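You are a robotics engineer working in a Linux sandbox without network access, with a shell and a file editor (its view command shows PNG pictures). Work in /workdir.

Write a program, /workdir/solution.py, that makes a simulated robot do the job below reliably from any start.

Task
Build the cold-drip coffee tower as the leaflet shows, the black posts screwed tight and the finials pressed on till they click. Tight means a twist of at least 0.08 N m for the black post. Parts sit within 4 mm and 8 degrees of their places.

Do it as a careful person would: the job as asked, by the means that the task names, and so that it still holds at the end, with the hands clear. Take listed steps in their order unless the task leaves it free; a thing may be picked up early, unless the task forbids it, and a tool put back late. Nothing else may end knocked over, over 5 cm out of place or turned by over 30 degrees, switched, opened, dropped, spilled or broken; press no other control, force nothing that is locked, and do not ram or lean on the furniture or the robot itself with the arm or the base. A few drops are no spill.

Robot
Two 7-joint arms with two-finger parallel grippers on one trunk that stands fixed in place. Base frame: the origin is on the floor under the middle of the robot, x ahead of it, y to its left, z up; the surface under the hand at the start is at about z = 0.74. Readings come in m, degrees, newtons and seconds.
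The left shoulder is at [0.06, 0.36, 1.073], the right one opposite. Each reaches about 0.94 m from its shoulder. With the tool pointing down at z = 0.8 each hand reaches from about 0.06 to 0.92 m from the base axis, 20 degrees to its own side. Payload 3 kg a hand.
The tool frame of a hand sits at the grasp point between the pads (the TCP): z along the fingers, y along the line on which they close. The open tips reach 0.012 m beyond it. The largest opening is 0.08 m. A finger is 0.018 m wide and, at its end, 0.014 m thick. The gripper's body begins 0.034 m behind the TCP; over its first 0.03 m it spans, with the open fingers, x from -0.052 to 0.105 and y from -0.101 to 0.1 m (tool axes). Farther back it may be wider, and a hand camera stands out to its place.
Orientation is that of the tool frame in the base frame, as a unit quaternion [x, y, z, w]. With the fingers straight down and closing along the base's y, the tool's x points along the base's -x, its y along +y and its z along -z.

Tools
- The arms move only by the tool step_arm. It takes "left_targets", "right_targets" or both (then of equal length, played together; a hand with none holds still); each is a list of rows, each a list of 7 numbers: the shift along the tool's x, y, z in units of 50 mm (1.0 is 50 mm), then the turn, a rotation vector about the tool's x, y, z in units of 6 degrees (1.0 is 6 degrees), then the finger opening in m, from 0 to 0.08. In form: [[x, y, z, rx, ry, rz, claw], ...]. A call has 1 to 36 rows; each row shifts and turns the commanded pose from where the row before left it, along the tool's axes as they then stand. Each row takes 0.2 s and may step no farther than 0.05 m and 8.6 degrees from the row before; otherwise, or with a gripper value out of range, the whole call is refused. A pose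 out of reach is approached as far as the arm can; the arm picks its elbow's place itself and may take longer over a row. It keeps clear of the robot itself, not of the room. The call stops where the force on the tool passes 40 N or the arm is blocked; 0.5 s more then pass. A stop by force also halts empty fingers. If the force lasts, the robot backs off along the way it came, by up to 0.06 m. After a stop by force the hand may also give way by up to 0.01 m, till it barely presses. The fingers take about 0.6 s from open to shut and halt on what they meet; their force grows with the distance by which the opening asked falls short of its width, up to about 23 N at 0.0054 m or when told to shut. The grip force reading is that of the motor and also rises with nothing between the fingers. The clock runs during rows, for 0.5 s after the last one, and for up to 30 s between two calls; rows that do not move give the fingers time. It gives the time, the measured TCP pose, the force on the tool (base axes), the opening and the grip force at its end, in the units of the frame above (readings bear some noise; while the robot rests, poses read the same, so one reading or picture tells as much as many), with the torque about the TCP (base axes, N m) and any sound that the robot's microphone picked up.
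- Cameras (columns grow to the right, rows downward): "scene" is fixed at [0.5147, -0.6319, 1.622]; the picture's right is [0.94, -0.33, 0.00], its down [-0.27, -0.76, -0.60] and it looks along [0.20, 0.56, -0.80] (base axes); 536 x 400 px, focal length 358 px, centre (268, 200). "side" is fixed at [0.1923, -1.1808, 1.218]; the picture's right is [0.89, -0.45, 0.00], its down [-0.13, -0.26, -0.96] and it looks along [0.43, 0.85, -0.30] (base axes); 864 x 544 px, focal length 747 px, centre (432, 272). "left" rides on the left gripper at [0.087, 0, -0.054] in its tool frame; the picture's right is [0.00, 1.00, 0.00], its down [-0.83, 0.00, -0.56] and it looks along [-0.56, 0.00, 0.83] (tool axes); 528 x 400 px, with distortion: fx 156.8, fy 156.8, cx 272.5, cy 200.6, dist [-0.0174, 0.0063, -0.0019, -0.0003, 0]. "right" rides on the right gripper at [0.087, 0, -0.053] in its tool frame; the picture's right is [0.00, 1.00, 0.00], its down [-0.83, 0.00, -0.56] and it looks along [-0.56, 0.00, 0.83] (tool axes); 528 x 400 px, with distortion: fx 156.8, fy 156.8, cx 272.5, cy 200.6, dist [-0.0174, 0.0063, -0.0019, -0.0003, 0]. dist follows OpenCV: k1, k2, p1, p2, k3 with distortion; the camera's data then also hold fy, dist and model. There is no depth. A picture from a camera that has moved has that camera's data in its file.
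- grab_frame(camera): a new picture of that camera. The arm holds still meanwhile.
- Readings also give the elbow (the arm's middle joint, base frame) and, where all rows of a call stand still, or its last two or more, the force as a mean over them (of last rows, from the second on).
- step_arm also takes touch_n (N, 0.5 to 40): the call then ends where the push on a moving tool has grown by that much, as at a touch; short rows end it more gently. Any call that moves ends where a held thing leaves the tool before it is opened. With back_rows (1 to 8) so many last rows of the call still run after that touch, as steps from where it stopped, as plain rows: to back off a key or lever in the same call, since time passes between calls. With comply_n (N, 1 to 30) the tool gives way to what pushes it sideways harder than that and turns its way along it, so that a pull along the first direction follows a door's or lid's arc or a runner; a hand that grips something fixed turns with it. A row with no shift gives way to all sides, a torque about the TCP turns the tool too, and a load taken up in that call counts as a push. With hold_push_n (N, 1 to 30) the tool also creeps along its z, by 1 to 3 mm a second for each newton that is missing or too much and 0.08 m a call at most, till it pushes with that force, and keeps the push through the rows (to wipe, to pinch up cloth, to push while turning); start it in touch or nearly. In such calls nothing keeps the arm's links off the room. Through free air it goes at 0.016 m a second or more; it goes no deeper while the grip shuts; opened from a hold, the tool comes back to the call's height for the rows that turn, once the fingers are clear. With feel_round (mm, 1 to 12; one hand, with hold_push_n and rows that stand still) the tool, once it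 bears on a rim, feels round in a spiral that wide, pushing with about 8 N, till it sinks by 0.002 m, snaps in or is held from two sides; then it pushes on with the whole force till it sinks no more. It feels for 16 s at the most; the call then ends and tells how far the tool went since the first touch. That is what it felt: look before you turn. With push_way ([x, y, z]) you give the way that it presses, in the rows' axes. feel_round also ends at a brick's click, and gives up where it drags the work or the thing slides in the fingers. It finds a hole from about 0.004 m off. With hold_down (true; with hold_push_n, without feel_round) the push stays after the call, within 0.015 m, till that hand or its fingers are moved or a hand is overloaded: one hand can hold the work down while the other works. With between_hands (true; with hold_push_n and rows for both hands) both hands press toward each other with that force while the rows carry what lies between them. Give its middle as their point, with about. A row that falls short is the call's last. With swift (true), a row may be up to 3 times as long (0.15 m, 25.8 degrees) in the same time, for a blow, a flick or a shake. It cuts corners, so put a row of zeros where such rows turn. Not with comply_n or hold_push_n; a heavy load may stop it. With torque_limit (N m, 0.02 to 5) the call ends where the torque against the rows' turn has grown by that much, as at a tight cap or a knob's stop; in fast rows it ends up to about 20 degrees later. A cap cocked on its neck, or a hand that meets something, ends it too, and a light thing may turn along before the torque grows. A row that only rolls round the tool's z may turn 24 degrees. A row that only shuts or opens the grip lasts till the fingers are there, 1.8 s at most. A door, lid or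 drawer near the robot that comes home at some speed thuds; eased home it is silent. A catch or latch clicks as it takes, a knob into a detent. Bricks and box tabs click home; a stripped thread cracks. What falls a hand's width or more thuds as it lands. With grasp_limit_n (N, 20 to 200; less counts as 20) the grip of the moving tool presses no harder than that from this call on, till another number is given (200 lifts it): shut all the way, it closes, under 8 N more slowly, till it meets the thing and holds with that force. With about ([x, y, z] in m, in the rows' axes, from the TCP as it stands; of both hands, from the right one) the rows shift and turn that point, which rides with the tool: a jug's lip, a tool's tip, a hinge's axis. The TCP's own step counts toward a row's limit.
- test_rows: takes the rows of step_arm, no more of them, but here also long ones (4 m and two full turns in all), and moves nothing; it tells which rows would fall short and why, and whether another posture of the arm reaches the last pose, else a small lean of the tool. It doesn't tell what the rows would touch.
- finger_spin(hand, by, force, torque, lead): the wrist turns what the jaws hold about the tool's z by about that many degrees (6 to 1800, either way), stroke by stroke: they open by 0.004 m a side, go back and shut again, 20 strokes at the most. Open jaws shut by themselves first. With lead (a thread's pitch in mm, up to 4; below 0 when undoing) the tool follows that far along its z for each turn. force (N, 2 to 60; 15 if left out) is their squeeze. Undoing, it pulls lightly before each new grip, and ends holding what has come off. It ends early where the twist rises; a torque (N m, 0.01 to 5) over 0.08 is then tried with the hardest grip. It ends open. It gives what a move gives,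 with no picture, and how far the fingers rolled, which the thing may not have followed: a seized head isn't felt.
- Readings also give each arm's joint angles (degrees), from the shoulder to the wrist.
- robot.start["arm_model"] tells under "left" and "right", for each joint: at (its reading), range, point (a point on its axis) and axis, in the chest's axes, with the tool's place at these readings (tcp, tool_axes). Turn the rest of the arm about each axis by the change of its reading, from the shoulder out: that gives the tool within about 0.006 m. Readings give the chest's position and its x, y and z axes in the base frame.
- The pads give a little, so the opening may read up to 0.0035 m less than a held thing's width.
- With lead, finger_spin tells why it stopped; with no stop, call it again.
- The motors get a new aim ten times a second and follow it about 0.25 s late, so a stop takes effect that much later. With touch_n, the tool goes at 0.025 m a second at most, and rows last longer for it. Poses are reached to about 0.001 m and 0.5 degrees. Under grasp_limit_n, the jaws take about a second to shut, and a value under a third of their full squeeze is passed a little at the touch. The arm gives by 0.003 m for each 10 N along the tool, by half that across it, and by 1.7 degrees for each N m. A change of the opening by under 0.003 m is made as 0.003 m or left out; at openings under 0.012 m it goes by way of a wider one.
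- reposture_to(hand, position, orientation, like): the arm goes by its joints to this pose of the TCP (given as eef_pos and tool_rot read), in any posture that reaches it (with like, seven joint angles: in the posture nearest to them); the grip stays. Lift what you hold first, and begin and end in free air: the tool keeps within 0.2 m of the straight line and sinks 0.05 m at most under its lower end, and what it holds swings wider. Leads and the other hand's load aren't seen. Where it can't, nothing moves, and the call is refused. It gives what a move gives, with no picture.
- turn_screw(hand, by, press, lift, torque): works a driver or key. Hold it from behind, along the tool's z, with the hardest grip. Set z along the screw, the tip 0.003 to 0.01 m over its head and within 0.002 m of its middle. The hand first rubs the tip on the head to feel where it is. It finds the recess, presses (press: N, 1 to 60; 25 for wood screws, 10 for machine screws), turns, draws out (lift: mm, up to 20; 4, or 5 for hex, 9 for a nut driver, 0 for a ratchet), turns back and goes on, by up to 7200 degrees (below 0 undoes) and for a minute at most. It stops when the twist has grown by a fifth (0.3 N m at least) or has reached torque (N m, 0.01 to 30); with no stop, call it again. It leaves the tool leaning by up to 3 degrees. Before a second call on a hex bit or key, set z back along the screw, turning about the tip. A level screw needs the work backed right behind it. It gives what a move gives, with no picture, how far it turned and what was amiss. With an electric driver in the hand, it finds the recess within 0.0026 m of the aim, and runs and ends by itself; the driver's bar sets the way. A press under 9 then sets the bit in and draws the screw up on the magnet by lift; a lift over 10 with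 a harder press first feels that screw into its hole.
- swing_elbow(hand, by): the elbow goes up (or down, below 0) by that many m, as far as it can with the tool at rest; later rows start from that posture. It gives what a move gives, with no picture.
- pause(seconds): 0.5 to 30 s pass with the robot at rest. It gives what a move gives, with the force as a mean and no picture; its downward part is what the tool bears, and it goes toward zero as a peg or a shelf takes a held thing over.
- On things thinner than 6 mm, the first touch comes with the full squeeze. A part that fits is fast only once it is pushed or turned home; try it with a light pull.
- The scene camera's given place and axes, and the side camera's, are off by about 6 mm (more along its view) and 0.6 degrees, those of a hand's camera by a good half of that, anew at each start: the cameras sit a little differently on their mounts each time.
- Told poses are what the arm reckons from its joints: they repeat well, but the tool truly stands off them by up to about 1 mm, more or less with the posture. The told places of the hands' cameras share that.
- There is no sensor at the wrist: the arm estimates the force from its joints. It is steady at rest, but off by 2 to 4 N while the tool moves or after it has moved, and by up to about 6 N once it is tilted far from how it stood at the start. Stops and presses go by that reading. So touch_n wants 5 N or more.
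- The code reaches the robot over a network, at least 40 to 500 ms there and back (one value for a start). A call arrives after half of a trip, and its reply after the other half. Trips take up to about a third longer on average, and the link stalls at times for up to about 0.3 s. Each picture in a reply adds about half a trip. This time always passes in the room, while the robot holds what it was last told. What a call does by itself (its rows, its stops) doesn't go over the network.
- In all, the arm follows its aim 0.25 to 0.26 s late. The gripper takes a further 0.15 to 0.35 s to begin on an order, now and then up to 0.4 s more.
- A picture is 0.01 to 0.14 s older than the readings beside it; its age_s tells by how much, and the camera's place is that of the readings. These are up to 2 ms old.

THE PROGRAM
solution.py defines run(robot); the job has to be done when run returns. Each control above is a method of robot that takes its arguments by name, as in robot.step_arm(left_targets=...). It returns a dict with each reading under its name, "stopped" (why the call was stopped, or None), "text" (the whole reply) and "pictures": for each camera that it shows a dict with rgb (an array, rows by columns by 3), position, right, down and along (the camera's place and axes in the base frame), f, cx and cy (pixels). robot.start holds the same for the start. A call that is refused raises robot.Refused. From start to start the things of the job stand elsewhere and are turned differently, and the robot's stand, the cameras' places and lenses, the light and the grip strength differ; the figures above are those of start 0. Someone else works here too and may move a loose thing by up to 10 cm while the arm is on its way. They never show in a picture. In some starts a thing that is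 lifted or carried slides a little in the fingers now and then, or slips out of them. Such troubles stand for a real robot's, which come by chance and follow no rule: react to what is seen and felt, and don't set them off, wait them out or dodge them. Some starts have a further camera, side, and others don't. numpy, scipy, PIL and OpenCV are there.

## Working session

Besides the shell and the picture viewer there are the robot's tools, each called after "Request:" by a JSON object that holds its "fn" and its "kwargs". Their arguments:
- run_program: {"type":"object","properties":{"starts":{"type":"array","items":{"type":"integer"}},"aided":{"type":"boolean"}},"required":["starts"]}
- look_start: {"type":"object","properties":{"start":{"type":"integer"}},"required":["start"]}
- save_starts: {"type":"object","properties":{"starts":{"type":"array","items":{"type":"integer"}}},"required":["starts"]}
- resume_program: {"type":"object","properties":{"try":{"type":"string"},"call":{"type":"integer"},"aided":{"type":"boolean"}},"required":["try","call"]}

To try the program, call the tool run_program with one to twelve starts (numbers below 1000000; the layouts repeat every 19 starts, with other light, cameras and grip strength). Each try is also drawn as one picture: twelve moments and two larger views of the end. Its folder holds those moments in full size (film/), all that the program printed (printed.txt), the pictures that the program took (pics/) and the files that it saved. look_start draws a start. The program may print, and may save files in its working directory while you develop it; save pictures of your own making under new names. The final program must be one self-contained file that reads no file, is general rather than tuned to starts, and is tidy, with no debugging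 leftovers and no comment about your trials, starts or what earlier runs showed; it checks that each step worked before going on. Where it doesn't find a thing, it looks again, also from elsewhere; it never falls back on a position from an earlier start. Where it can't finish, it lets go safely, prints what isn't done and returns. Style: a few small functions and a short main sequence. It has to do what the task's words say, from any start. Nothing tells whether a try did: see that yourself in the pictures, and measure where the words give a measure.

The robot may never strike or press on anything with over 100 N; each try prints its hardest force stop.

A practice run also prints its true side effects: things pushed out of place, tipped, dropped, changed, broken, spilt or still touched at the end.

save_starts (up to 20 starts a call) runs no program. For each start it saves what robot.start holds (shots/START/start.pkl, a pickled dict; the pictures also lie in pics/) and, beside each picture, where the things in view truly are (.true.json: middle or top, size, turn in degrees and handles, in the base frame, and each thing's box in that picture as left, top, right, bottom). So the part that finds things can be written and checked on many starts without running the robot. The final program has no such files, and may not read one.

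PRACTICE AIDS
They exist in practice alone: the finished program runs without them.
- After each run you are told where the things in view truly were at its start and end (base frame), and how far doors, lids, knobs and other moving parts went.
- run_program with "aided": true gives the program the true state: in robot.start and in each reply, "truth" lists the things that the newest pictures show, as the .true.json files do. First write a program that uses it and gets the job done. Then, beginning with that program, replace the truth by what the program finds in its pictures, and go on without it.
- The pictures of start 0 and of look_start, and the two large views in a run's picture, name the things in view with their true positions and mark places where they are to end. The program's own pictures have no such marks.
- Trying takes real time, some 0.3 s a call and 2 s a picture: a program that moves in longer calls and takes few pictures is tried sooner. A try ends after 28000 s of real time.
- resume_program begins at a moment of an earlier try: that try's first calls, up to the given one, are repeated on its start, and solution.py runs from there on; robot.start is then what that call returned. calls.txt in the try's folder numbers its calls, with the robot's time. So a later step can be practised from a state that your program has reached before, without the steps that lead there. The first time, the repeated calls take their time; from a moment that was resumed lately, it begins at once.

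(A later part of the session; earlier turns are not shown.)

```bash
cd /workdir && cat src/e_hand.py src/f_plan.py
```

```text
# ---------------------------------------------------------------- the arms

OPEN = 0.08
FLANGE, WRIST_OFFSET, UPPER_ARM, FOREARM = 0.207, 0.088, 0.3266, 0.3928
REST_JOINTS = [0, 11, 0, 70, 0, 100, 0]


class Trouble(Exception):
    """A step went wrong and may be tried again."""


class Stuck(Exception):
    """The job cannot go on."""


@dataclass
class Load:
    """What a hand holds: its pose in the tool's axes, where the tool took it, and how it lay there."""
    kind: str
    pose: Pose
    taken: Pose
    stood: bool


def tool_pose(point, yaw, pitch=0.0):
    """Fingers down, the camera behind them as seen along yaw, and the tips pitched along yaw."""
    return Pose(point, turn(UP * yaw) @ turn([0, -pitch, 0]) @ np.diag([-1.0, 1.0, -1.0]))


def eased(length):
    """The shares of a move at the ends of its rows, for a length in full steps."""
    steps = np.ones(max(1, math.ceil(length)))
    if length > 1.5:
        steps = np.r_[0.5, steps[1:], 0.5]
    return np.cumsum(steps) / steps.sum()


class Hand:
    def __init__(self, robot, side):
        self.robot, self.side, self.sign = robot, side, 1 if side == 'left' else -1
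        self.shoulder = np.add(robot.start['chest position'], [0.06, 0.36 * self.sign, 0])
        self.rest = tool_pose([0.68, 0.36, 1.2] if side == 'left' else [0.68, -0.42, 1.2], 0)
        self.mount = Pose([0, 0, 0])
        self.claw = OPEN
        self.load = None
        self.heard = ''
        self.failed = []
        self.read(robot.start)

    def read(self, reply):
        self.reply = reply
        self.pose = Pose(reply[f'{self.side}_eef_pos'], Rotation.from_quat(reply[f'{self.side}_tool_rot']).as_matrix())
        self.opening = reply[f'{self.side}_opening']
        self.force = np.array(reply[f'{self.side}_force'])
        self.joints = reply[f'{self.side}_joint angles']
        self.heard += str(reply.get('heard', ''))
        return reply['stopped']

    def azimuth(self, point):
        return bearing(point - self.shoulder)

    def twist(self, pose):
        """The angle of the last joint, which ranges from -209 to 119."""
        return wrap((pose.yaw - self.azimuth(pose.p)) * self.sign + 45) - 45

    def facing(self, point, twist):
        """The pose, fingers down, with this twist of the last joint."""
        return tool_pose(point, self.azimuth(point) + twist * self.sign)

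    def wrist(self, pose):
        axis = pose.R[:, 2]
        flange = pose.p - FLANGE * axis
        return flange - WRIST_OFFSET * unit(flange - self.shoulder - (flange - self.shoulder) @ axis * axis)

    def spare_reach(self, pose):
        return UPPER_ARM + FOREARM - np.linalg.norm(self.wrist(pose) - self.shoulder)

    def bend(self, pose):
        """The angle between the forearm and the fingers."""
        line = self.wrist(pose) - self.shoulder
        span = np.linalg.norm(line)
        corner = math.acos(min(1, (FOREARM ** 2 + span ** 2 - UPPER_ARM ** 2) / (2 * FOREARM * span)))
        return math.degrees(math.acos(line @ pose.R[:, 2] / span) - corner) - 12

    def reaches(self, pose):
        return (self.spare_reach(pose) > 0.002 and -197 < self.twist(pose) < 107
                and self.bend(pose) > 0 and pose.lean > 127)

    def drawn_in(self, pose):
        """The pose, drawn toward the shoulder till it is within reach."""
        while self.spare_reach(pose) < 0.004:
            pose = pose.shifted(-0.003 * heading(self.azimuth(pose.p)))
        return pose

    def swing(self, start, end):
        """The spin about the vertical, the way that the wrist can go, and the tilt that lead from start to end."""
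        spin = (self.twist(end) - self.twist(start)) * self.sign + wrap(self.azimuth(end.p) - self.azimuth(start.p))
        return spin, turn_of(start.R.T @ turn(-UP * spin) @ end.R)

    def between(self, start, end, step):
        """The poses of the rows from start to end."""
        spin, tilt = self.swing(start, end)
        length = max(np.linalg.norm(end.p - start.p) / step, math.hypot(spin, np.linalg.norm(tilt)) / 7.8)
        return [Pose(start.p + share * (end.p - start.p), turn(UP * spin * share) @ start.R @ turn(tilt * share))
                for share in eased(length)]

    def move(self, *stations, step=0.045, **options):
        """Goes through the poses and tells why it was stopped, if it was."""
        path = [self.pose]
        for station in stations:
            path += self.between(path[-1], station, step)
        steps = [before.inverse() @ after for before, after in zip(path, path[1:])]
        steps = [s for s in steps[:-1] if np.linalg.norm(s.p) + np.linalg.norm(turn_of(s.R)) > 1e-6] + steps[-1:]
        rows = [[*map(float, s.p / 0.05), *map(float, turn_of(s.R) / 6), float(self.claw)] for s in steps]
        for first in range(0, len(rows), 36):
            if self.read(self.robot.step_arm(**{f'{self.side}_targets': rows[first:first + 36]}, **options)):
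                break
        return self.reply['stopped']

    def go(self, *stations, step=0.045):
        """Moves through free air and makes sure of arriving."""
        for _ in range(3):
            if self.move(*stations, step=step):
                break
            miss = self.pose.inverse() @ stations[-1]
            if np.linalg.norm(miss.p) < 0.002 and miss.lean < 1 and abs(miss.yaw) < 1:
                return
            stations = stations[-1:]
        self.check_load()
        self.failed.append(stations[-1])
        raise Trouble(f'the {self.side} arm does not get to {stations[-1].p.round(3)}')

    def check_load(self):
        if self.load and self.opening < GRIPS[self.load.kind].width - 0.003:
            raise Trouble(f'the {self.load.kind} has slipped in the fingers')

    def straighten(self):
        """Brings the elbow back up, in the rest pose."""
        orientation = Rotation.from_matrix(self.rest.R).as_quat()
        self.read(self.robot.reposture_to(hand=self.side, position=self.rest.p.tolist(),
                                          orientation=orientation.tolist(), like=REST_JOINTS))

    def rise(self, by):
        self.move(self.drawn_in(self.pose.shifted(UP * by)))

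    def grip(self, opening):
        self.claw = float(np.clip(opening, 0, OPEN))
        self.read(self.robot.step_arm(**{f'{self.side}_targets': [[0.0] * 6 + [self.claw]]}))

    def look(self):
        picture = self.robot.grab_frame(camera=self.side)['pictures'][self.side]
        return View(picture, self.mount, self.pose, self.opening)


# ---------------------------------------------------------------- planning grips and ways

# height: of the TCP over the part's underside; width: the opening that holds it;
# entry: how far over its seat the part first meets the tower; rest: how far over it it comes to rest.
Grip = namedtuple('Grip', 'height width entry rest', defaults=[0.0])
GRIPS = {
    'base': Grip(0.035, 0.0055, 0.0),
    'black post': Grip(0.100, 0.0151, 0.012, 0.004),
    'carafe': Grip(0.090, 0.0475, 0.004),
    'shelf': Grip(0.0135, 0.0155, 0.024),
    'cup': Grip(0.052, 0.0576, 0.014),
    'filter': Grip(0.051, 0.0119, 0.057),
    'sprinkler': Grip(0.019, 0.0562, 0.006),
    'brass post': Grip(0.080, 0.0151, 0.014),
    'finial': Grip(0.016, 0.0187, 0.009, 0.001),
    'flask': Grip(0.094, 0.0515, 0.014),
    'lid': Grip(0.019, 0.0536, 0.006),
    'needle': Grip(0.1205, 0.0173, 0.107),
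}
# Where along its axis a lying part can be gripped, and from what lean a part drops back onto its foot.
LYING_GRIPS = {'black post': (0.090, 0.060, 0.030), 'brass post': (0.070, 0.045, 0.020), 'finial': (0.011,),
               'carafe': (0.086,), 'cup': (0.050, 0.030), 'flask': (0.095,), 'filter': (0.043,), 'needle': (0.121,)}
RIGHTING = {'finial': 24, 'filter': 28, 'cup': 10}
UPRIGHT_ONLY = ('shelf', 'filter', 'carafe')
PITCHES = (0, -7, -14, -21, -28, -35, -42, -49)
FAIR, BLOCKED = 5.0, 16.0
Plan = namedtuple('Plan', 'cost hand take put')
NO_PLAN = Plan(np.inf, None, None, None)
Room = namedtuple('Room', 'columns back left')


@dataclass(eq=False)
class Part:
    kind: str
    pose: Pose
    move_before: int = -1
    moved: bool = False


def columns_of(kind, pose):
    """Upright cylinders (x, y, radius, top) that enclose a part."""
    if kind in THREEFOLD:
        hub, end = ((0.084, 0.020), (0.003, 0.032)) if kind == 'base' else ((0.042, 0.010), (0.015, 0.010))
        return [(*pose.p[:2], hub[0], pose.p[2] + hub[1])] + [
            (*pose.apply(POST_CIRCLE * heading(corner))[:2], end[0], pose.p[2] + end[1]) for corner in CORNERS]
    radii, heights = SHAPES[kind].profile.T
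    if standing(pose):
        return [(*pose.p[:2], radius, pose.p[2] + heights[radii >= radius].max()) for radius in set(radii)]
    levels = np.linspace(0, heights[-1], 12)
    return [(x, y, radius, z + radius * math.sin(math.radians(pose.lean)))
            for (x, y, z), radius in zip(pose.apply(np.outer(levels, UP)), np.interp(levels, heights, radii))]


def holder_columns(things):
    """Cylinders that enclose the rack under the posts and the stand under the needle."""
    posts = [pose.p[:2] for kind, pose in things if kind.endswith('post')]
    return ([(*(a + b) / 2, 0.024, TABLE + RACK) for a, b in itertools.product(posts, posts) if a[0] <= b[0]]
            + [(*pose.p[:2], 0.032, TABLE + RACK) for kind, pose in things if kind == 'needle'])


def top_of(kind, pose):
    return max(column[3] for column in columns_of(kind, pose))


def box_points(xs, ys, z):
    return [(x, y, z) for x in np.linspace(*xs, 2 + int((xs[1] - xs[0]) / 0.008))
            for y in np.linspace(*ys, 2 + int((ys[1] - ys[0]) / 0.008))]


PALM = np.array(box_points((-0.028, 0.020), (-0.101, 0.101), -0.034)
                + box_points((-0.052, -0.036), (-0.101, 0.101), -0.043)
                + box_points((0.028, 0.036), (-0.101, 0.101), -0.043)
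                + box_points((0.044, 0.105), (-0.022, 0.022), -0.034)
                + [(x, y, -0.09) for x in (-0.052, 0.036) for y in np.linspace(-0.104, 0.104, 21)])


def finger_points(opening):
    return np.array([(x, side * (opening / 2 + y), z) for x in (-0.009, 0, 0.009) for side in (-1, 1)
                     for z, thick in ((0.012, 0.014), (-0.004, 0.016), (-0.02, 0.02)) for y in (0, thick)])


def body_of(hand, pose, extra=()):
    """Points and radii that fill the palm, the extra points in the tool's axes, the wrist and the forearm."""
    wrist = hand.wrist(pose)
    back = unit(hand.shoulder + UP * 0.12 - wrist)
    inward = hand.sign * unit(np.cross(back, pose.R[:, 2]))
    along = np.repeat(np.arange(-0.04, 0.4, 0.04), 3)
    bulge = np.interp(along, [-0.04, 0, 0.06, 0.22], [0.01, 0.08, 0.08, 0]) * np.resize([0, 0.5, 1], len(along))
    groups = [(pose.apply(np.vstack([PALM, *extra])), 0.0),
              (pose.apply(np.outer([-0.13, -0.17, -0.21, -0.25], UP)), 0.046),
              (wrist + np.outer(along, back) + np.outer(bulge, inward), 0.053)]
    return np.vstack([points for points, _ in groups]), np.hstack([[r] * len(points) for points, r in groups])


def beside(points, columns):
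    """How far each point is to the side of each column."""
    return np.hypot(points[:, :1] - columns[:, 0], points[:, 1:2] - columns[:, 1]) - columns[:, 2]


def clearance(hand, pose, room, opening=None):
    """How near the palm and forearm, and with an opening the fingers, come to anything."""
    points, radii = body_of(hand, pose, [finger_points(opening)] if opening else [])
    columns = room.columns[room.columns[:, 3] > points[:, 2].min() - 0.05]
    aside, above = beside(points, columns), points[:, 2:] - columns[:, 3]
    things = np.where((aside > 0) & (above > 0), np.hypot(aside, above), np.maximum(aside, above)).min(1, initial=1)
    back = max(room.back, pose.p[0] + 0.03)
    walls = np.minimum(0.88 * (back - points[:, 0]) + 0.47 * (points[:, 2] - TABLE), room.left - points[:, 1])
    return min(np.min(things - radii), np.min(walls - radii) / 8 + 0.012, points[:len(PALM), 2].min() - TABLE)


def awkwardness(hand, tool, room, opening=None):
    """The cost of a tool pose: for passing near things, for a twisted or stretched arm and for having failed."""
    free, spare = clearance(hand, tool, room, opening), hand.spare_reach(tool)
    failures = sum(gap(pose.p, tool.p) < 0.03 and np.trace(pose.R.T @ tool.R) > 2.9 for pose in hand.failed)
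    return (50 * max(0, 0.02 - free) + 2500 * max(0, 0.004 - free) + 0.3 * (hand.twist(tool) / 150) ** 2
            + 5 * max(0, 0.04 - spare) + 400 * max(0, 0.009 - spare) + max(0, 15 - hand.bend(tool)) / 10 + 3 * failures)


def holds(part, pitch):
    """For each way to hold a part: its pose in the tool's axes, and the tool poses that take it so."""
    kind, pose = part.kind, part.pose
    point, yaws = UP * GRIPS[kind].height, range(0, 360, 10)
    if kind == 'shelf':
        point, yaws = point - heading(0) * (Shelf.hub + Shelf.bore) / 2, CORNERS
        tools = [pose @ tool_pose(point, yaw, pitch) for yaw in (90, -90)]
    elif standing(pose):
        tools = [pose @ tool_pose(point, 0, pitch)]
    elif pose.lean > 150:
        tools = [tool_pose(pose.apply(UP * SHAPES[kind].height / 3), pose.yaw, pitch)]
    else:
        yaws = [0]
        tools = [tool_pose(pose.apply(UP * z), pose.yaw + flip, pitch) for z in LYING_GRIPS[kind] for flip in (0, 180)]
    for tool in tools:
        tips = tool.apply(finger_points(0))[:, 2].min()
        held = tool.shifted(UP * max(0, underside(kind, pose) + 0.0015 - tips)).inverse() @ pose
        yield held, [pose @ upright([0, 0, 0], yaw) @ held.inverse() for yaw in yaws]


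def best_tool(hand, tools, lift, room, opening=None):
    """The least awkward of these tool poses, and its cost."""
    return min(((awkwardness(hand, tool, room, opening), tool) for tool in tools
                if hand.reaches(tool) and hand.reaches(tool.shifted(UP * lift))),
               key=lambda option: option[0], default=(np.inf, None))


def above_floor(room, part):
    """The room without what the part lies on."""
    return room._replace(columns=room.columns[room.columns[:, 3] > underside(part.kind, part.pose) + 0.003])


def plan_carry(hand, part, target, room, entry=0.0, pitches=PITCHES):
    """The cheapest way for this hand to take the part and to set it down at the target, if there is one."""
    best, around = NO_PLAN, above_floor(room, part)
    yaws = CORNERS if part.kind == 'shelf' else range(0, 360, 10) if target and standing(target) else [0]
    targets = [Pose(target.p, turn(UP * yaw) @ target.R) for yaw in yaws] if target else []
    for pitch in pitches:
        extra = abs(pitch) / (12 if standing(part.pose) else 50)
        for held, takes in holds(part, pitch) if best.cost > extra else ():
            taking, take = best_tool(hand, takes, 0.03, around, GRIPS[part.kind].width + 0.018)
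            if taking + extra < best.cost:
                puts = [pose @ held.inverse() for pose in targets]
                putting, put = best_tool(hand, puts, entry + 0.012, room) if puts else (0, None)
                best = min(best, Plan(taking + putting + extra, hand, take, put), key=lambda plan: plan.cost)
    return best


def passing_height(hand, pose, columns, margin):
    """The least height of the TCP at which the hand and its load pass over everything here."""
    extra = [finger_points(max(hand.opening, hand.claw))]
    if hand.load:
        extra.append(np.vstack(hulls_of(hand.load.kind, hand.load.pose))[::5])
        if not hand.load.stood:
            extra.append(-UP @ pose.R * (SHAPES[hand.load.kind].height + 0.01))
    points, radii = body_of(hand, pose, extra)
    tops = np.where(beside(points, columns) < radii[:, None] + margin, columns[:, 3], TABLE).max(1)
    return pose.p[2] + np.max(tops + radii + margin - points[:, 2])


def way_over(hand, start, via, goal, columns):
    """Poses from over start, by way of a point, to over the goal. They rise once and sink once, and only as
    far as they must with a load; an empty hand keeps well up."""
    corners = np.array([start.p, via, goal.p])
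    marks = np.cumsum([0, gap(start.p, via) + 1e-6, gap(via, goal.p) + 1e-6])
    spin, tilt = hand.swing(start, goal)
    rows = max(marks[-1] / (0.025 if hand.load else 0.04), math.hypot(spin, np.linalg.norm(tilt)) / 7.7)
    poses = [Pose([np.interp(share * marks[-1], marks, axis) for axis in corners.T],
                  turn(UP * spin * share) @ start.R @ turn(tilt * share))
             for share in np.linspace(0, 1, math.ceil(rows) + 1)]
    heights = np.r_[start.p[2], np.zeros(len(poses) - 2), goal.p[2]]
    for _ in range(2):
        needs = [passing_height(hand, pose, columns, 0.016 if hand.load else 0.022) for pose in poses]
        heights = np.maximum(heights, ndimage.maximum_filter1d(needs, 3 if hand.load else 7))
        heights = np.minimum(np.maximum.accumulate(heights), np.maximum.accumulate(heights[::-1])[::-1])
        poses = [hand.drawn_in(Pose(at_height(pose.p, z), pose.R)) for pose, z in zip(poses, heights)]
    return poses


def low_way(hand, start, goal, room, front):
    """The way for a load that keeps it lowest, with little detour."""
    vias = [start.p + reach * heading(angle) for reach in (0.07, 0.14) for angle in range(0, 360, 24)]
    vias = [via for via in vias if via[0] > min(front + 0.07, start.p[0]) and via[0] < room.back - 0.05
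            and via[1] < max(room.left - 0.11, start.p[1]) and 0.33 < gap(via, hand.shoulder) < 0.78]
    ways = [way_over(hand, start, via, goal, room.columns) for via in [(start.p + goal.p) / 2] + vias]
    return min(ways, key=lambda way: sum(gap(a.p, b.p) * (b.p[2] - start.p[2] + 0.05) for a, b in zip(way, way[1:])))


def distances(points, start, end):
    """The horizontal distances of points from the stretch between start and end."""
    way, offsets = (end - start)[:2], points[:, :2] - start[:2]
    share = np.clip(offsets @ way / (way @ way + 1e-12), 0, 1)
    return np.linalg.norm(offsets - np.outer(share, way), axis=1)
```

```bash
cd /workdir && sed -n 1,345p src/g_job.py
```

```text
# ---------------------------------------------------------------- the bench

def seats(kind, z, corners=False):
    return [(kind, pose) for _, pose in on_corners(None, z * MM)] if corners else [(kind, Pose(UP * z * MM))]


STEPS = (seats('black post', 20, True) + seats('carafe', 20) + seats('shelf', 124) + seats('cup', 120)
         + seats('filter', 123) + seats('sprinkler', 174) + seats('brass post', 134, True) + seats('shelf', 220)
         + seats('finial', 231, True) + seats('flask', 216) + seats('lid', 306) + seats('needle', 215))
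LEFT_HANDED = ('black post', 'brass post', 'shelf')
AREA = (0.3, -0.8), (1.04, 0.62)
CLEARLY = 0.42


class Bench:
    """The two hands, the parts on the table and the tower."""

    def __init__(self, robot):
        self.robot = robot
        self.hands = self.left, self.right = Hand(robot, 'left'), Hand(robot, 'right')
        self.parts, self.built, self.holders, self.lost = [], [], [], []
        self.base = self.edges = self.walls = None

    def hand_for(self, kind):
        return self.left if kind in LEFT_HANDED else self.right

    def of_kind(self, kind):
        return [part for part in self.parts if part.kind == kind]

    def tower(self):
        return Group(SHAPES['base'].members + [(SHAPES[kind], seat) for kind, seat in self.built])

    def things(self, without=(), built=None):
        """The kind and the pose of every part whose place is known."""
        return ([(part.kind, part.pose) for part in self.parts + [self.base] if part not in without]
                + [(kind, self.base.pose @ seat) for kind, seat in (self.built if built is None else built)])

    def room(self, without=(), built=None):
        columns = [column for thing in self.things(without, built) for column in columns_of(*thing)]
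        return Room(np.array(columns + self.holders), *self.walls)

    def lose(self, part, why):
        """Notes that a part has to be looked for, and breaks the step off."""
        self.parts = [other for other in self.parts if other is not part]
        self.lost.append((part.kind, part.pose.p))
        raise Trouble(f'the {part.kind} {why}')


def park(bench, hand):
    if gap(hand.pose.p, hand.rest.p) > 0.01:
        travel(bench, hand, hand.rest)
        if abs(hand.joints[2]) > 12:
            hand.straighten()


def travel(bench, hand, goal):
    """Goes up, across and down to the goal, with the other hand out of the way."""
    if goal is not hand.rest:
        if abs(hand.joints[2]) > 35 and not hand.load:
            park(bench, hand)
        park(bench, bench.left if hand is bench.right else bench.right)
    if hand.load:
        way = low_way(hand, hand.pose.shifted(UP * 0.03), goal, bench.room(), bench.edges[0])
        hand.move(hand.pose.shifted(UP * 0.03), step=0.015)
        hand.check_load()
        hand.go(*way, goal, step=0.03)
        hand.check_load()
    else:
        columns = bench.room().columns if bench.base else np.array([[0, 0, 9, TABLE + 0.22]])
        hand.go(*way_over(hand, hand.pose, (hand.pose.p + goal.p) / 2, goal, columns), goal)


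# ---------------------------------------------------------------- finding the parts

def calibrate(bench, hand, kind, pose, earlier):
    """Finds how the hand's camera sits on its mount, from looks at one part from several sides.
    Gives the earlier views and the new ones, all set right."""
    views = []
    for twist, z in ((75, 1.0), (75, 0.91), (-5, 0.91), (-85, 0.91), (-165, 0.91)):
        high = hand.drawn_in(hand.facing(at_height(pose.p, 1.0), twist))
        hand.go(Pose(at_height(high.p, z), high.R)) if views else travel(bench, hand, high)
        views.append(hand.look())
    result = fit(SHAPES[kind], measure(kind, pose.p, views, 0.012).pose, views, [0.005, 0.005, 0.0003, 0, 0, 3],
                 (8, 6, 4, 3, 2, 2, 2), camera_play=[0.003, 0.003, 0.004, 0.5, 0.5, 0.5])
    note('calib', kind, result, pose)
    if result.support < 0.45:
        raise Trouble(f'the {hand.side} camera does not show the {kind} clearly')
    hand.mount = hand.mount @ result.camera
    for view in earlier + views:
        view.camera = told_camera(view.picture) @ hand.mount
    return earlier + views


def sweep(bench, hand, kind, stations):
    """Views from the stations (x, y, yaw), and from beside them till a part of this kind is found, on which the
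    hand's camera is then calibrated."""
    views = []
    for inward, z in ((0, 1.0), (0.08, 1.04), (0.16, 0.98)):
        for x, y, yaw in stations:
            travel(bench, hand, hand.drawn_in(tool_pose([x, y - hand.sign * inward, z], yaw)))
            views.append(hand.look())
        chart = Map(views, *AREA)
        bench.edges = bench.edges or chart.table_edges()
        for pose in search(chart, kind, 1, [], bench.edges):
            return calibrate(bench, hand, kind, pose, views)
    raise Stuck(f'no {kind} is to be seen')


def survey(bench):
    """Looks the table over and finds the parts."""
    views = sweep(bench, bench.right, 'base', ((0.53, -0.52, 0), (0.76, -0.52, 60), (0.76, -0.3, 120),
                                               (0.53, -0.3, 0), (0.53, -0.08, 0), (0.74, -0.08, 120)))
    views += sweep(bench, bench.left, 'shelf', ((0.53, 0.36, 0), (0.76, 0.38, -90), (0.76, 0.14, -120), (0.53, 0.12, 0)))
    chart, things, missing = Map(views, *AREA), [], []
    for kind, count in COUNTS.items():
        found = search(chart, kind, count, things, bench.edges)
        things += [(kind, pose) for pose in found]
        missing += [kind] * (count - len(found))
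    if 'base' in missing:
        raise Trouble('the base is not to be seen')
    bench.base, *bench.parts = [Part(*thing) for thing in things]
    bench.holders = holder_columns(things)
    bench.walls = bench.edges[0] + 0.45, max(pose.p[1] for _, pose in things) + 0.11
    bench.lost = [(kind, bench.base.pose.p) for kind in missing]


def look_round(bench, point, height, count):
    """Views of a point from several sides, from this height or as near to it as there is room."""
    hand = min(bench.hands, key=lambda hand: gap(hand.shoulder, point))
    hand.claw, room, views = OPEN, bench.room(), []
    for sector in sorted(np.array_split(np.arange(-170, 91, 20), count),
                         key=lambda sector: sector[0] * (-1 if hand.twist(hand.pose) > -40 else 1)):
        options = []
        for twist, back in itertools.product(sector, (0, 0.04, 0.08, 0.12)):
            pose = hand.drawn_in(hand.facing(at_height(point, height), twist) @ Pose([back, 0, 0]))
            pose = Pose(at_height(pose.p, max(height, passing_height(hand, pose, room.columns, 0.022))), pose.R)
            pose = hand.drawn_in(pose)
            eye = pose.apply([0.087, 0, -0.054])
            options.append((awkwardness(hand, pose, room) / 30 + np.linalg.norm(eye - point)
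                            + abs(twist - sector.mean()) / 2000, pose))
        travel(bench, hand, min(options, key=lambda option: option[0])[1])
        views.append(hand.look())
    return views


def find_tower(bench, near):
    """Finds the base, with what stands on it, after it has been moved."""
    views = look_round(bench, near, max(0.92, bench.room().columns[:, 3].max() + 0.03), 2)
    if bench.built:
        poses = [upright(near, bench.base.pose.yaw + yaw) for yaw in range(-60, 60, 6)]
    else:
        poses = search(Map(views, near - 0.25, near + 0.25), 'base', 1, [], bench.edges) or [bench.base.pose]
    result = locate(bench.tower(), poses, grid(0.12 * bool(bench.built), 0.003), views, [0.003, 0.003, 0, 0, 0, 3])
    note('found', 'base', result, bench.base.pose)
    if result.support < CLEARLY:
        raise Trouble('the base is not to be seen')
    bench.base.pose = result.pose


def on_tower(bench, views, reach):
    """The best fit for the next step's part on or about its seat, in the base's axes."""
    kind, seat = STEPS[len(bench.built)]
    shape = Group([(SHAPES[kind], seat)], bench.tower().members)
    shifts = np.vstack([grid(reach, 0.002) + UP * z for z in np.arange(0, min(GRIPS[kind].entry, reach) + MM, 0.003)])
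    result = locate(shape, [bench.base.pose], shifts, views, [0.002, 0.002, 0.001, 0, 0, 0])
    return result._replace(pose=result.pose @ seat)


def find_part(bench, kind, near):
    """Looks for a part round a place, and then all over the table."""
    stations = [np.array([bench.edges[0] + x, y, TABLE]) for x in (0.1, 0.32) for y in np.arange(-0.55, 0.4, 0.23)]
    for centre in [at_height(near, TABLE)] + sorted(stations, key=lambda station: gap(station, near)):
        views = look_round(bench, centre, 0.96, 3)
        if kind == STEPS[len(bench.built)][0] and gap(centre, bench.base.pose.p) < 0.1:
            result = on_tower(bench, views, 0.025)
            if result.support > 0.5:
                return bench.parts.append(Part(kind, result.pose))
        masked = [copy.deepcopy(view) for view in views]
        for view, (other, pose) in itertools.product(masked, bench.things()):
            if other not in THREEFOLD or kind in ('lid', 'shelf') or pose.p[2] > TABLE + 0.05:
                view.cover(hulls_of(other, pose))
        chart = Map(masked, centre - 0.25, centre + 0.25)
        for guess in search_fallen(chart, kind, bench.things(), bench.edges, views)[:2]:
            note('guess', kind, guess, guess.pose)
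            if guess.support > 0.35:
                place = middle(kind, guess.pose)
                close = look_round(bench, place, top_of(kind, guess.pose) + 0.07, 2)
                result = any_pose(kind, place, close, 0.024 if kind in RACKED else 0.012,
                                  (-12, -6, 0, 6, 12) if kind in RACKED else (0,))
                note('found', kind, result, guess.pose)
                if result.support > CLEARLY:
                    return bench.parts.append(Part(kind, result.pose))
    raise Stuck(f'the {kind} is not to be found')


# ---------------------------------------------------------------- taking and setting down

def look_at(hand, kind, pose, reach):
    """Fits a part that rests near this pose."""
    spins = (0,) if standing(pose) else (-8, -4, 0, 4, 8)
    pivot = Pose(middle(kind, pose))
    poses = [upright(pivot.p, spin) @ pivot.inverse() @ pose for spin in spins]
    play = [0.003, 0.003, 0, 0, 0, 3 * (kind in THREEFOLD or not standing(pose))]
    return locate(shape_of(kind, pose), poses, grid(reach, reach / 10), [hand.look()], play)


def take(bench, part, plan):
    """Looks at a part from close by and grips it."""
    hand, width = plan.hand, GRIPS[part.kind].width
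    over = UP * (top_of(part.kind, part.pose) - plan.take.p[2])
    hand.claw = OPEN
    travel(bench, hand, hand.drawn_in(plan.take.shifted(over + UP * 0.035)))
    result = look_at(hand, part.kind, part.pose, 0.015)
    note('take', part.kind, result, part.pose)
    if result.support < CLEARLY - 0.07 * (not standing(part.pose)):
        bench.lose(part, 'is not where it was')
    tool, part.pose = result.pose @ part.pose.inverse() @ plan.take, result.pose
    hand.claw = min(OPEN, width + (0.012 if part.kind == 'base' else 0.018))
    hand.go(tool.shifted(over + UP * 0.019))
    if not hand.move(tool, step=0.005, touch_n=10) or hand.pose.p[2] < tool.p[2] + 0.002:
        hand.grip(0)
    if abs(hand.opening - width) > 0.003:
        hand.failed.append(tool)
        hand.grip(width + 0.018)
        hand.move(tool.shifted(over + UP * 0.025), step=0.02)
        bench.lose(part, 'has not come between the fingers')


def carry(bench, part, plan, lift):
    """Takes a part to a little over where the plan puts it."""
    hand = plan.hand
    take(bench, part, plan)
    result = look_at(hand, part.kind, part.pose, 0.004)
    note('gripped', part.kind, result, part.pose)
    pose = result.pose if result.support > 0.35 else part.pose
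    hand.load = Load(part.kind, hand.pose.inverse() @ pose, hand.pose, standing(part.pose))
    bench.parts.remove(part)
    travel(bench, hand, hand.drawn_in(plan.put.shifted(UP * lift + 0.012 * heading(plan.put.yaw))))


def look_at_load(hand):
    """Measures how far the held part has slid or swung, and gives the view with it masked out."""
    load, view = hand.load, hand.look()
    pivot = upright(hand.pose.p, hand.pose.yaw)
    swings = (0,) if load.stood else range(-45, 46, 3)
    poses = [pivot @ leaning([0, 0, 0], 0, swing) @ pivot.inverse() @ hand.pose @ load.pose for swing in swings]
    shifts = np.outer(np.arange(-0.014, 0.0011, 0.001), UP)
    play = [0.0005 if load.stood else 0.002, 0.0007, 0.002, 0.3, 0.7 if load.stood else 2, load.kind == 'shelf']
    result = locate(shape_of(load.kind, hand.load.pose if not load.stood else Pose([0, 0, 0])), poses, shifts, [view],
                    play, pivot)
    note('held', load.kind, result, hand.pose @ load.pose)
    if result.support > 0.3:
        load.pose = hand.pose.inverse() @ result.pose
    view.cover(hulls_of(load.kind, hand.pose @ load.pose))
    return view


def tool_for(hand, target):
    """The tool pose nearest to the present one that sets the held part down at the target."""
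    held = hand.pose @ hand.load.pose
    if hand.load.kind == 'shelf':
        return upright(target.p, held.yaw - wrap(held.yaw - target.yaw, 120)) @ hand.load.pose.inverse()
    righting = Rotation.align_vectors([target.R[:, 2]], [held.R[:, 2]])[0].as_matrix()
    return Pose(target.p, righting @ held.R) @ hand.load.pose.inverse()


def lower(hand, tool, entry):
    """Feels its way down from entry over the tool pose, and tells how far over it the hand stopped."""
    hand.go(tool.shifted(UP * (entry + 0.005)), step=0.02)
    hand.move(tool.shifted(-UP * 0.005), step=0.0025, touch_n=8)
    hand.check_load()
    return hand.pose.p[2] - tool.p[2]


def let_go(hand):
    load, hand.load = hand.load, None
    hand.grip(GRIPS[load.kind].width + (0.005 if load.kind == 'filter' else 0.012))
    hand.rise(max(0, top_of(load.kind, hand.pose @ load.pose) - hand.pose.p[2]) + 0.035)


def put_back(bench, hand):
    """Returns what the hand still holds to where it was taken. Either way it has to be looked for."""
    taken = hand.load.taken
    hand.grip(0)
    if hand.opening > 0.003:
        if gap(hand.pose.p, taken.p) > 0.003:
            travel(bench, hand, taken.shifted(UP * 0.035))
        hand.move(taken.shifted(-UP * 0.002), step=0.004, touch_n=8)
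    bench.lost.append((hand.load.kind, hand.pose.p))
    let_go(hand)


# ---------------------------------------------------------------- making room

def table_spots(bench, part, radius, step):
    """Spots on the table, within reach of the part's hand, with this much room to the table's edges."""
    (front, right, _), shoulder = bench.edges, bench.hand_for(part.kind).shoulder
    spots = at_height(middle(part.kind, part.pose), TABLE) + grid(0.6, step)
    (x, y, _), span = spots.T, distances(spots, shoulder, shoulder)
    return spots[(front + radius + 0.01 < x) & (x < front + 0.42 - radius) & (right + 0.04 < y - radius)
                 & (y + radius < bench.walls[1] - 0.1) & (0.35 < span) & (span < 0.77)]


def best_few(places):
    """The cheapest of the places (cost, pose) that lie well apart."""
    few = []
    for cost, pose in sorted(places, key=lambda place: place[0]):
        if len(few) < 6 and all(gap(pose.p, other.p) > 0.05 for _, other in few):
            few.append((cost, pose))
    return few


def standing_places(bench, part, keep_clear):
    """Poses from which a part's hand can later take it straight from above, with their costs."""
    radius, shoulder = SHAPES[part.kind].radius, bench.hand_for(part.kind).shoulder
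    spots = table_spots(bench, part, radius, 0.02)
    free = beside(spots, bench.room([part]).columns).min(1) - radius
    tower = keep_clear[1] if keep_clear else bench.base.pose.p
    shadow = np.array([distances(tower[None], shoulder, spot)[0] for spot in spots])
    costs = (distances(spots, part.pose.p, part.pose.p) + 10 * (0.06 - free).clip(0) + 20 * (0.19 - shadow).clip(0)
             + 2 * (distances(spots, shoulder, shoulder) - 0.65).clip(0)
             + 10 * (bench.edges[0] + radius + 0.05 - spots[:, 0]).clip(0))
    usable = free > 0.01
    if keep_clear:
        usable &= distances(spots, *keep_clear) > DISC.radius + 0.018 + radius
    lean = 0 if standing(part.pose) else RIGHTING.get(part.kind, 0)
    return best_few((cost, leaning(spot + UP * radius * math.sin(math.radians(lean)), part.pose.yaw, lean))
                    for cost, spot in zip(costs[usable], spots[usable]))


def lying_places(bench, part):
    """Poses in which a part could lie so that its hand can take it slantwise by its top end, with their costs."""
    kind, hand, room, places = part.kind, bench.hand_for(part.kind), bench.room([part]), []
    lean = 115 if part.pose.lean > 150 else LYING[kind]
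    level, spots = resting(kind, np.zeros(3), 0, lean), table_spots(bench, part, SHAPES[kind].height / 2, 0.03)
    _, (slantwise,) = next(holds(Part(kind, resting(kind, np.zeros(3), 0, LYING[kind])), PITCHES[-1]))
    for spot, yaw in itertools.product(spots[beside(spots, room.columns).min(1) > 0.02], range(0, 360, 30)):
        pose, tool = upright(spot, yaw) @ level, upright(spot, yaw) @ slantwise
        if hand.reaches(tool) and gap(spot, part.pose.p) < 0.45:
            outline = np.array(columns_of(kind, pose))
            free = np.min(beside(outline, room.columns) - outline[:, 2:3])
            if free > 0.008:
                places.append((awkwardness(hand, tool, room, GRIPS[kind].width + 0.018) + 3 * gap(spot, part.pose.p)
```

```bash
cd /workdir && sed -n 345,700p src/g_job.py; cat src/zdev.py
```

```text
                places.append((awkwardness(hand, tool, room, GRIPS[kind].width + 0.018) + 3 * gap(spot, part.pose.p)
                               + 20 * max(0, 0.03 - free), pose))
    return best_few(places)


def move_aside(bench, part, keep_clear=()):
    """Sets a part down on a better spot, off the stretch keep_clear, and upright if that can be done."""
    room, kind, places = bench.room([part]), part.kind, []
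    if kind not in LYING and not standing(part.pose):
        raise Stuck(f'the {kind} lies upside down')
    if kind != 'needle' and part.pose.lean < 150:
        places += standing_places(bench, part, keep_clear)
    if not standing(part.pose):
        detour = 5 + sum(cost for cost, _ in places[:1])
        places += [(detour + cost, pose) for cost, pose in lying_places(bench, part)]
    plans = [(plan_carry(hand, part, target, room), cost) for cost, target in places for hand in bench.hands]
    plan, _ = min(plans, key=lambda entry: entry[0].cost + entry[1], default=(NO_PLAN, 0))
    note('aside', kind, plan)
    if plan.cost > BLOCKED + 5:
        raise Stuck(f'there is no way to move the {kind}')
    hand, target = plan.hand, plan.put @ plan.take.inverse() @ part.pose
    carry(bench, part, plan, 0.02 if standing(part.pose) else 0.04)
    for _ in range(3):
        look_at_load(hand)
        tool = tool_for(hand, target)
        if (tool.inverse() @ hand.pose).lean < 3:
            break
        hand.go(hand.drawn_in(tool.shifted(UP * 0.04)))
    height = lower(hand, tool, 0.01)
    note('down', kind, hand, height)
    part.pose = hand.pose @ hand.load.pose
    part.pose = upright(at_height(part.pose.p, TABLE), part.pose.yaw) if standing(target) else part.pose
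    bench.parts.append(part)
    let_go(hand)
    if abs(height) > 0.005 or target.lean > LYING.get(kind, 0) + 5:
        bench.lose(part, 'has to be looked at anew')


def within_reach(bench):
    """Whether the left hand can screw on all posts, and the right hand fill the tower."""
    studs = [bench.base.pose.apply(POST_CIRCLE * heading(corner)) for corner in CORNERS]
    return (max(gap(stud, bench.left.shoulder) for stud in studs) < 0.795
            and gap(bench.base.pose.p, bench.right.shoulder) < 0.78)


def in_the_way(bench, site):
    """The parts that the base would meet on its way to the site."""
    def meets(part):
        columns = np.array(columns_of(part.kind, part.pose) + [(*part.pose.p[:2], 0.03, 0)] * (part.kind in RACKED))
        return np.min(distances(columns, bench.base.pose.p, site) - columns[:, 2]) < DISC.radius + 0.015
    return list(filter(meets, bench.parts))


def choose_site(bench):
    """The nearest place for the base within both hands' reach, with few and movable things in the way."""
    here = bench.base.pose.p

    def cost(site):
        return (gap(site, here) + 0.01 * sum(gap(part.pose.p, site) < 0.15 for part in bench.parts)
                + sum(9 if part.kind in RACKED else 0.04 for part in in_the_way(bench, site)))
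    sites = [site for site in here + grid(0.24, 0.01) if 0.66 < gap(site, bench.left.shoulder) < 0.725
             and gap(site, bench.right.shoulder) < 0.76 and site[0] > bench.edges[0] + 0.11]
    for site in sorted(sites, key=cost):
        if all(part.kind not in RACKED and standing_places(bench, part, (here, site))
               for part in in_the_way(bench, site)):
            return site
    raise Stuck('there is no room to bring the base within reach')


def slide_base(bench, site):
    """Draws the base to the site by a stud, if possible by one that leads the way."""
    base = bench.base
    shift, room, plans = site - base.pose.p, bench.room([base]), []
    for hand, corner, yaw in itertools.product(bench.hands, CORNERS, range(0, 360, 15)):
        arm = base.pose.R @ heading(corner)
        ends = [tool_pose(base.pose.p + POST_CIRCLE * arm + UP * GRIPS['base'].height + way, yaw) for way in (0, shift)]
        if all(hand.reaches(end) for end in ends):
            cost = max(awkwardness(hand, ends[0].shifted(share * shift), room) for share in (0, 0.33, 0.67, 1))
            plans.append(Plan(cost + 20 * (np.linalg.norm(shift) - arm @ shift), hand, *ends))
    if not plans:
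        raise Stuck('the base is out of reach')
    plan = min(plans, key=lambda plan: plan.cost)
    note('slide', 'base', plan)
    take(bench, base, plan)
    start = plan.hand.pose
    plan.hand.move(start.shifted(shift), step=0.005, touch_n=20)
    note('slid', 'base', plan.hand, 0)
    base.pose = base.pose.shifted(at_height(plan.hand.pose.p - start.p, 0))
    plan.hand.grip(0.018)
    plan.hand.rise(0.04)
    find_tower(bench, base.pose.p)


def bring_base_near(bench):
    for _ in range(8):
        if within_reach(bench):
            return
        site = choose_site(bench)
        blocking = in_the_way(bench, site)
        if blocking:
            move_aside(bench, max(blocking, key=lambda part: SHAPES[part.kind].height), (bench.base.pose.p, site))
        else:
            slide_base(bench, site)
    raise Stuck('the base does not get within reach')


def room_at(bench, number, part):
    """What will stand round the part at a later step."""
    done = {kind for kind, _ in STEPS[:number]} - {kind for kind, _ in STEPS[number:]}
    return bench.room([part] + [other for other in bench.parts if other.kind in done], STEPS[:number])


def plan_step(bench, part, number):
    kind, seat = STEPS[number]
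    if standing(part.pose):
        pitches = PITCHES[:1 if kind in UPRIGHT_ONLY else 4]
    else:
        pitches = PITCHES if kind == 'needle' else ()
    return plan_carry(bench.hand_for(kind), part, bench.base.pose @ seat, room_at(bench, number, part),
                      GRIPS[kind].entry, pitches)


def assign(bench, kind, now):
    """Which of the like parts serves best for which of the steps to come: (step, part, plan) for each."""
    numbers = [number for number in range(now, len(STEPS)) if STEPS[number][0] == kind]
    plans = {(number, part): plan_step(bench, part, number) for number in numbers for part in bench.of_kind(kind)}
    pairs = min((list(zip(numbers, order)) for order in itertools.permutations(bench.of_kind(kind))),
                key=lambda pairs: sum(min(plans[pair].cost, 99) * 0.9 ** rank for rank, pair in enumerate(pairs)))
    return [(*pair, plans[pair]) for pair in pairs]


def taking_cost(bench, part, number):
    room = room_at(bench, number, part)
    return min(plan_carry(hand, part, None, room).cost for hand in bench.hands)


def schedule_moves(bench):
    """Marks the parts that had better be moved before the growing tower gets in their way."""
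    for kind in set(dict(STEPS)) - set(RACKED):
        for turn_comes, part, plan in assign(bench, kind, 0):
            if plan.cost > FAIR:
                costs = [taking_cost(bench, part, number) for number in range(turn_comes + 1)]
                if min(costs) < plan.cost - 2:
                    part.move_before = max(number for number, cost in enumerate(costs) if cost < min(costs) + 0.2)


def neighbours_in_the_way(bench, part):
    """The fewest standing parts that have to go before a hand can get at this one."""
    movable = [other for other in bench.parts if other is not part and other.kind != 'needle' and standing(other.pose)]
    fixed, opening, options = above_floor(bench.room([part] + movable), part), GRIPS[part.kind].width + 0.018, []
    alone = {other: fixed._replace(columns=np.array(columns_of(other.kind, other.pose))) for other in movable}
    for hand, pitch in itertools.product(bench.hands, PITCHES[::2]):
        for tool in (tool for _, takes in holds(part, pitch) for tool in takes[::2]):
            if hand.reaches(tool) and awkwardness(hand, tool, fixed, opening) < FAIR:
                options.append([other for other in movable if clearance(hand, tool, alone[other], opening) < 0.004])
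    return min(options, key=len, default=[])


def make_ready(bench, number):
    """Moves and rights parts till this step's part can be fetched, and gives the part and the plan for it."""
    kind = STEPS[number][0]
    for part in [part for part in bench.parts if part.move_before == number]:
        part.move_before = -1
        move_aside(bench, part)
    if not bench.of_kind(kind):
        find_part(bench, kind, bench.base.pose.p)
    for _ in range(10):
        _, part, plan = assign(bench, kind, number)[0]
        note('plan', kind, plan)
        if plan.cost < FAIR + 2 * (not standing(part.pose)):
            break
        taking = taking_cost(bench, part, number)
        if taking > 9 and (blocking := neighbours_in_the_way(bench, part)):
            move_aside(bench, min(blocking, key=lambda other: taking_cost(bench, other, number)),
                       (part.pose.p, top_end(kind, part.pose)))
        elif not standing(part.pose) or taking < plan.cost - 2 and not part.moved and kind not in RACKED:
            part.moved = standing(part.pose)
            move_aside(bench, part)
        else:
            break
    if plan.cost > BLOCKED:
        raise Stuck(f'there is no safe way to fetch the {kind}')
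    return part, plan


# ---------------------------------------------------------------- building

SEARCH = np.array([(0, 0), (0, 0), (-1.8, 0), (1.8, 0), (0, 1.8), (0, -1.8), (-3.5, 0), (3.5, 0)]) * MM


def follow_tower(bench, view):
    """Measures where the tower stands, as this view's hand sees it."""
    result = locate(bench.tower(), [bench.base.pose], grid(0.009, 0.0015), [view], [0.003, 0.003, 0, 0, 0, 3])
    note('tower', 'base', result, bench.base.pose)
    if result.support < 0.3:
        bench.lose(bench.base, 'is not where it was')
    bench.base.pose = result.pose


def seat_part(bench, hand, seat):
    """Lowers the held part onto its seat. Where it catches, looks again and tries a little to each side."""
    grip = GRIPS[hand.load.kind]
    for x, y in SEARCH:
        follow_tower(bench, look_at_load(hand))
        tool = tool_for(hand, bench.base.pose @ seat)
        height = lower(hand, tool.shifted(turn(UP * tool.yaw) @ [x, y, 0]), grip.entry)
        note('down', hand.load.kind, hand, height)
        if height < min((grip.rest + grip.entry) / 2 + 0.0005, grip.rest + 0.004):
            return
        over = tool.shifted(UP * (grip.entry + 0.012))
        hand.go(Pose(at_height(hand.pose.p, over.p[2]), tool.R), over.shifted(0.012 * heading(tool.yaw)), step=0.006)
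    raise Trouble(f'the {hand.load.kind} does not go into its place')


def screw_tight(bench, hand, seat):
    """Turns a post that rests on its stud till the twist rises, with the fingers along it."""
    if hand.pose.lean < 178:
        post = hand.load
        let_go(hand)
        hand.go(tool_pose(seat.apply(UP * 0.15), hand.pose.yaw))
        hand.move(tool_pose(seat.apply(UP * 0.104), hand.pose.yaw), step=0.005, touch_n=10)
        hand.grip(0)
        hand.load = post
    for _ in range(4):
        if 'torque' in str(hand.read(bench.robot.finger_spin(hand=hand.side, by=1800, force=20, torque=0.12, lead=1))):
            return
    let_go(hand)
    raise Stuck('the black post does not get tight')


def check_in_place(bench, hand):
    """Looks whether the part just released sits on its seat, from other sides too where there is doubt."""
    kind, seat = STEPS[len(bench.built)]
    hand.grip(OPEN)
    views = [hand.look()]
    for _ in range(2):
        follow_tower(bench, views[-1])
        target = bench.base.pose @ seat
        result = on_tower(bench, views, 0.006)
        note('check', kind, result, target)
        if result.support > 0.35 and np.linalg.norm(result.pose.p - target.p) < 0.004:
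            return
        views = look_round(bench, target.p, top_of(kind, target) + 0.05, 2)
    bench.lose(Part(kind, target), 'is not in its place')


def press_finial(hand, top):
    """Presses with the shut fingertips till the finial clicks."""
    tool = Pose(top - 0.012 * hand.pose.R[:, 2], hand.pose.R)
    hand.grip(0)
    for force in (24, 30, 36):
        hand.go(tool.shifted(UP * 0.006))
        hand.move(tool.shifted(-UP * 0.012), step=0.001, touch_n=force)
        note('pressed', hand.heard, hand, hand.pose.p[2] - tool.p[2])
        if 'snap' in hand.heard:
            return hand.rise(0.03)
    raise Stuck('the finial does not click')


def install(bench, number):
    """One step of the leaflet."""
    kind, seat = STEPS[number]
    part, plan = make_ready(bench, number)
    hand = plan.hand
    carry(bench, part, plan, GRIPS[kind].entry + 0.012)
    hand.heard = ''
    seat_part(bench, hand, seat)
    if kind == 'black post':
        screw_tight(bench, hand, bench.base.pose @ seat)
    let_go(hand)
    check_in_place(bench, hand)
    if kind == 'finial':
        press_finial(hand, (bench.base.pose @ seat).apply(UP * (SHAPES[kind].height + GRIPS[kind].rest)))
    bench.built.append((kind, seat))


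def free_hands(bench):
    """Returns what the hands hold, and draws empty fingers up and open."""
    for hand in bench.hands:
        if hand.load:
            put_back(bench, hand)
        elif hand.claw < OPEN:
            hand.grip(hand.opening + 0.012)
            hand.rise(0.035)
        hand.claw = OPEN


def persist(bench, action, *arguments):
    """Finds again what has been lost and carries an action out, anew after any trouble."""
    for attempt in range(8):
        try:
            if attempt:
                free_hands(bench)
            while bench.lost:
                kind, near = bench.lost[0]
                find_tower(bench, near) if kind == 'base' else find_part(bench, kind, near)
                bench.lost.pop(0)
            return action(bench, *arguments)
        except Trouble as trouble:
            print(f'Trying again: {trouble}.')
    raise Stuck('the same step keeps going wrong')


def withdraw(bench):
    try:
        free_hands(bench)
        for hand in bench.hands:
            park(bench, hand)
    except (Trouble, bench.robot.Refused) as trouble:
        print(f'The hands are not clear: {trouble}.')


def run(robot):
    bench = Bench(robot)
    try:
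        persist(bench, survey)
        note('survey', '', bench)
        persist(bench, bring_base_near)
        schedule_moves(bench)
        for number in range(len(STEPS)):
            persist(bench, install, number)
    except (Stuck, Trouble, robot.Refused) as reason:
        print(f'Stopped: {reason}. Not done:', ', '.join(kind for kind, _ in STEPS[len(bench.built):]))
    withdraw(bench)


# ================================================================ development harness
import sys, pickle, time, traceback
np.set_printoptions(precision=1, suppress=True, linewidth=200)
NAME={'tower base':'base','three-armed shelf':'shelf','brass finial':'finial','ceramic filter':'filter','sprinkler plate':'sprinkler','flask lid':'lid','drip needle':'needle','small carafe':'carafe','grounds cup':'cup','water flask':'flask','black post':'black post','brass post':'brass post'}
REC={'pics':[],'fits':[],'truth':[],'states':{},'arms':[]}
class Proxy:
    def __init__(s,r): s.r=r; s.start=r.start; s.Refused=r.Refused; s.n=0; s.truth=r.start.get('truth',[]); s.clock=0
    def __getattr__(s,name):
        def call(**kw):
            rep=getattr(s.r,name)(**kw); s.n+=1; s.clock=rep.get('clock',s.clock)
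            if 'truth' in rep: s.truth=rep['truth'] if isinstance(rep['truth'],list) else rep['truth'].get('things',[])
            if name=='grab_frame':
                s.clock=s.clock
                REC['pics'].append(dict(rep['pictures'][kw['camera']],call=s.n,side=kw['camera'],truth=s.truth)); rep['pictures'][kw['camera']]['no']=len(REC['pics'])-1
            else:
                REC['arms'].append((s.n,s.clock,name,*[np.r_[rep[a+'_eef_pos'],rep[a+'_tool_rot'],rep[a+'_elbow'],rep[a+'_joint angles'],rep[a+'_force'],rep[a+'_ft_torque'],rep[a+'_opening'],rep[a+'_grip_force']] for a in('left','right')]))
                extra={k:v for k,v in rep.items() if not k.startswith(('left','right','chest')) and k not in('text','clock','pictures','truth','stopped','taken')}
                why=rep['stopped']
                if why and 'as much as was asked' in why: why=None
                if why or extra: print('   #%d %.0fs'%(s.n,s.clock),name,(why or '')[:150],extra)
            return rep
        return call
def tpose(t):
    p=np.array([*t['centre'][:2],t['foot_top_z'][0]]); k=NAME[t['name']]
    if k=='shelf': p-=0.016*heading(t['yaw']+90)
    return upright(p,t['yaw']+90)
def vs_truth(kind,pose):
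    c=[t for t in PX.truth if NAME.get(t['name'])==kind]
    if not c: return ''
    t=min(c,key=lambda t:np.linalg.norm(t['centre']-middle(kind,pose))); q=tpose(t)
    if t['tilt']>5 or pose.lean>5:
        e=middle(kind,pose)-t['centre']
        return 'miderr %s lean %.0f true %s'%(e*1e3,pose.lean,t['tilt']) if np.linalg.norm(e)<.06 else 'lean %.0f'%pose.lean
    if np.linalg.norm(q.p-pose.p)>0.04: return ''
    return 'err %s tilt %s'%((pose.p-q.p)*1e3,t['tilt'])+(' yaw %.1f'%wrap(pose.yaw-q.yaw,120) if kind in('base','shelf') else '')
_view=View.__init__
def _vinit(s,picture,mount,tool,opening):
    _view(s,picture,mount,tool,opening); REC['pics'][picture['no']].update(tool=(tool.p,tool.R),open=opening,mount=(mount.p,mount.R))
View.__init__=_vinit
def note(tag,kind,*a):
    h='#%d %.0fs %s %s'%(PX.n,PX.clock,tag,kind)
    if a and isinstance(a[0],Fit):
        d=a[1].inverse()@a[0].pose; REC['fits'].append((len(REC['pics'])-1,tag,kind,(a[1].p,a[1].R),(a[0].pose.p,a[0].pose.R),a[0].support))
        print(h,'pic',len(REC['pics'])-1,'sup %.2f'%a[0].support,'moved',(a[0].pose.p-a[1].p)*1e3,turn_of(d.R),vs_truth(kind,a[2] if len(a)>2 else a[0].pose))
    elif a and isinstance(a[0],Hand):
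        hd=a[0]; print(h,'f',hd.force,'open %.1f'%(hd.opening*1e3),'height %.1f'%(a[1]*1e3))
    elif a and isinstance(a[0],Plan):
        p=a[0]; print('=====',h,'cost %.2f'%p.cost,p.hand and p.hand.side,*(('take',p.take.p*1e3,'yaw %.0f pitch %.0f'%(p.take.yaw,180-p.take.lean),'put',p.put.p*1e3,'yaw %.0f pitch %.0f'%(p.put.yaw,180-p.put.lean)) if p.take and p.put else ()))
    elif a and isinstance(a[0],Bench):
        b=a[0]; REC['states']['survey']=dict(edges=b.edges,parts=[(p.kind,p.pose.p,p.pose.R) for p in [b.base]+b.parts]); print(h,np.array(b.edges)*1e3,[(hd.mount.p*1e3,turn_of(hd.mount.R)) for hd in (b.left,b.right)])
        for p in [b.base]+b.parts: print('     ',p.kind,p.pose.p*1e3,'%.0f'%p.pose.yaw,vs_truth(p.kind,p.pose))
    else: print(h,*a)
_run=run
def run(robot):
    global PX
    out=sys.stdout; sys.stdout=open('log.txt','w',buffering=1); PX=Proxy(robot); t0=time.time()
    try: _run(PX)
    except Exception: traceback.print_exc(file=sys.stdout); print('FAILED',traceback.format_exc().split('\n')[-2][:150],file=out)
    finally:
        print('wall %.0f sim %.0f calls %d'%(time.time()-t0,PX.clock,PX.n))
        for p in REC['pics']: p['rgb']=cv2.imencode('.png',np.asarray(p['rgb']))[1]
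        pickle.dump(REC,open('rec.pkl','wb')); sys.stdout=out
```

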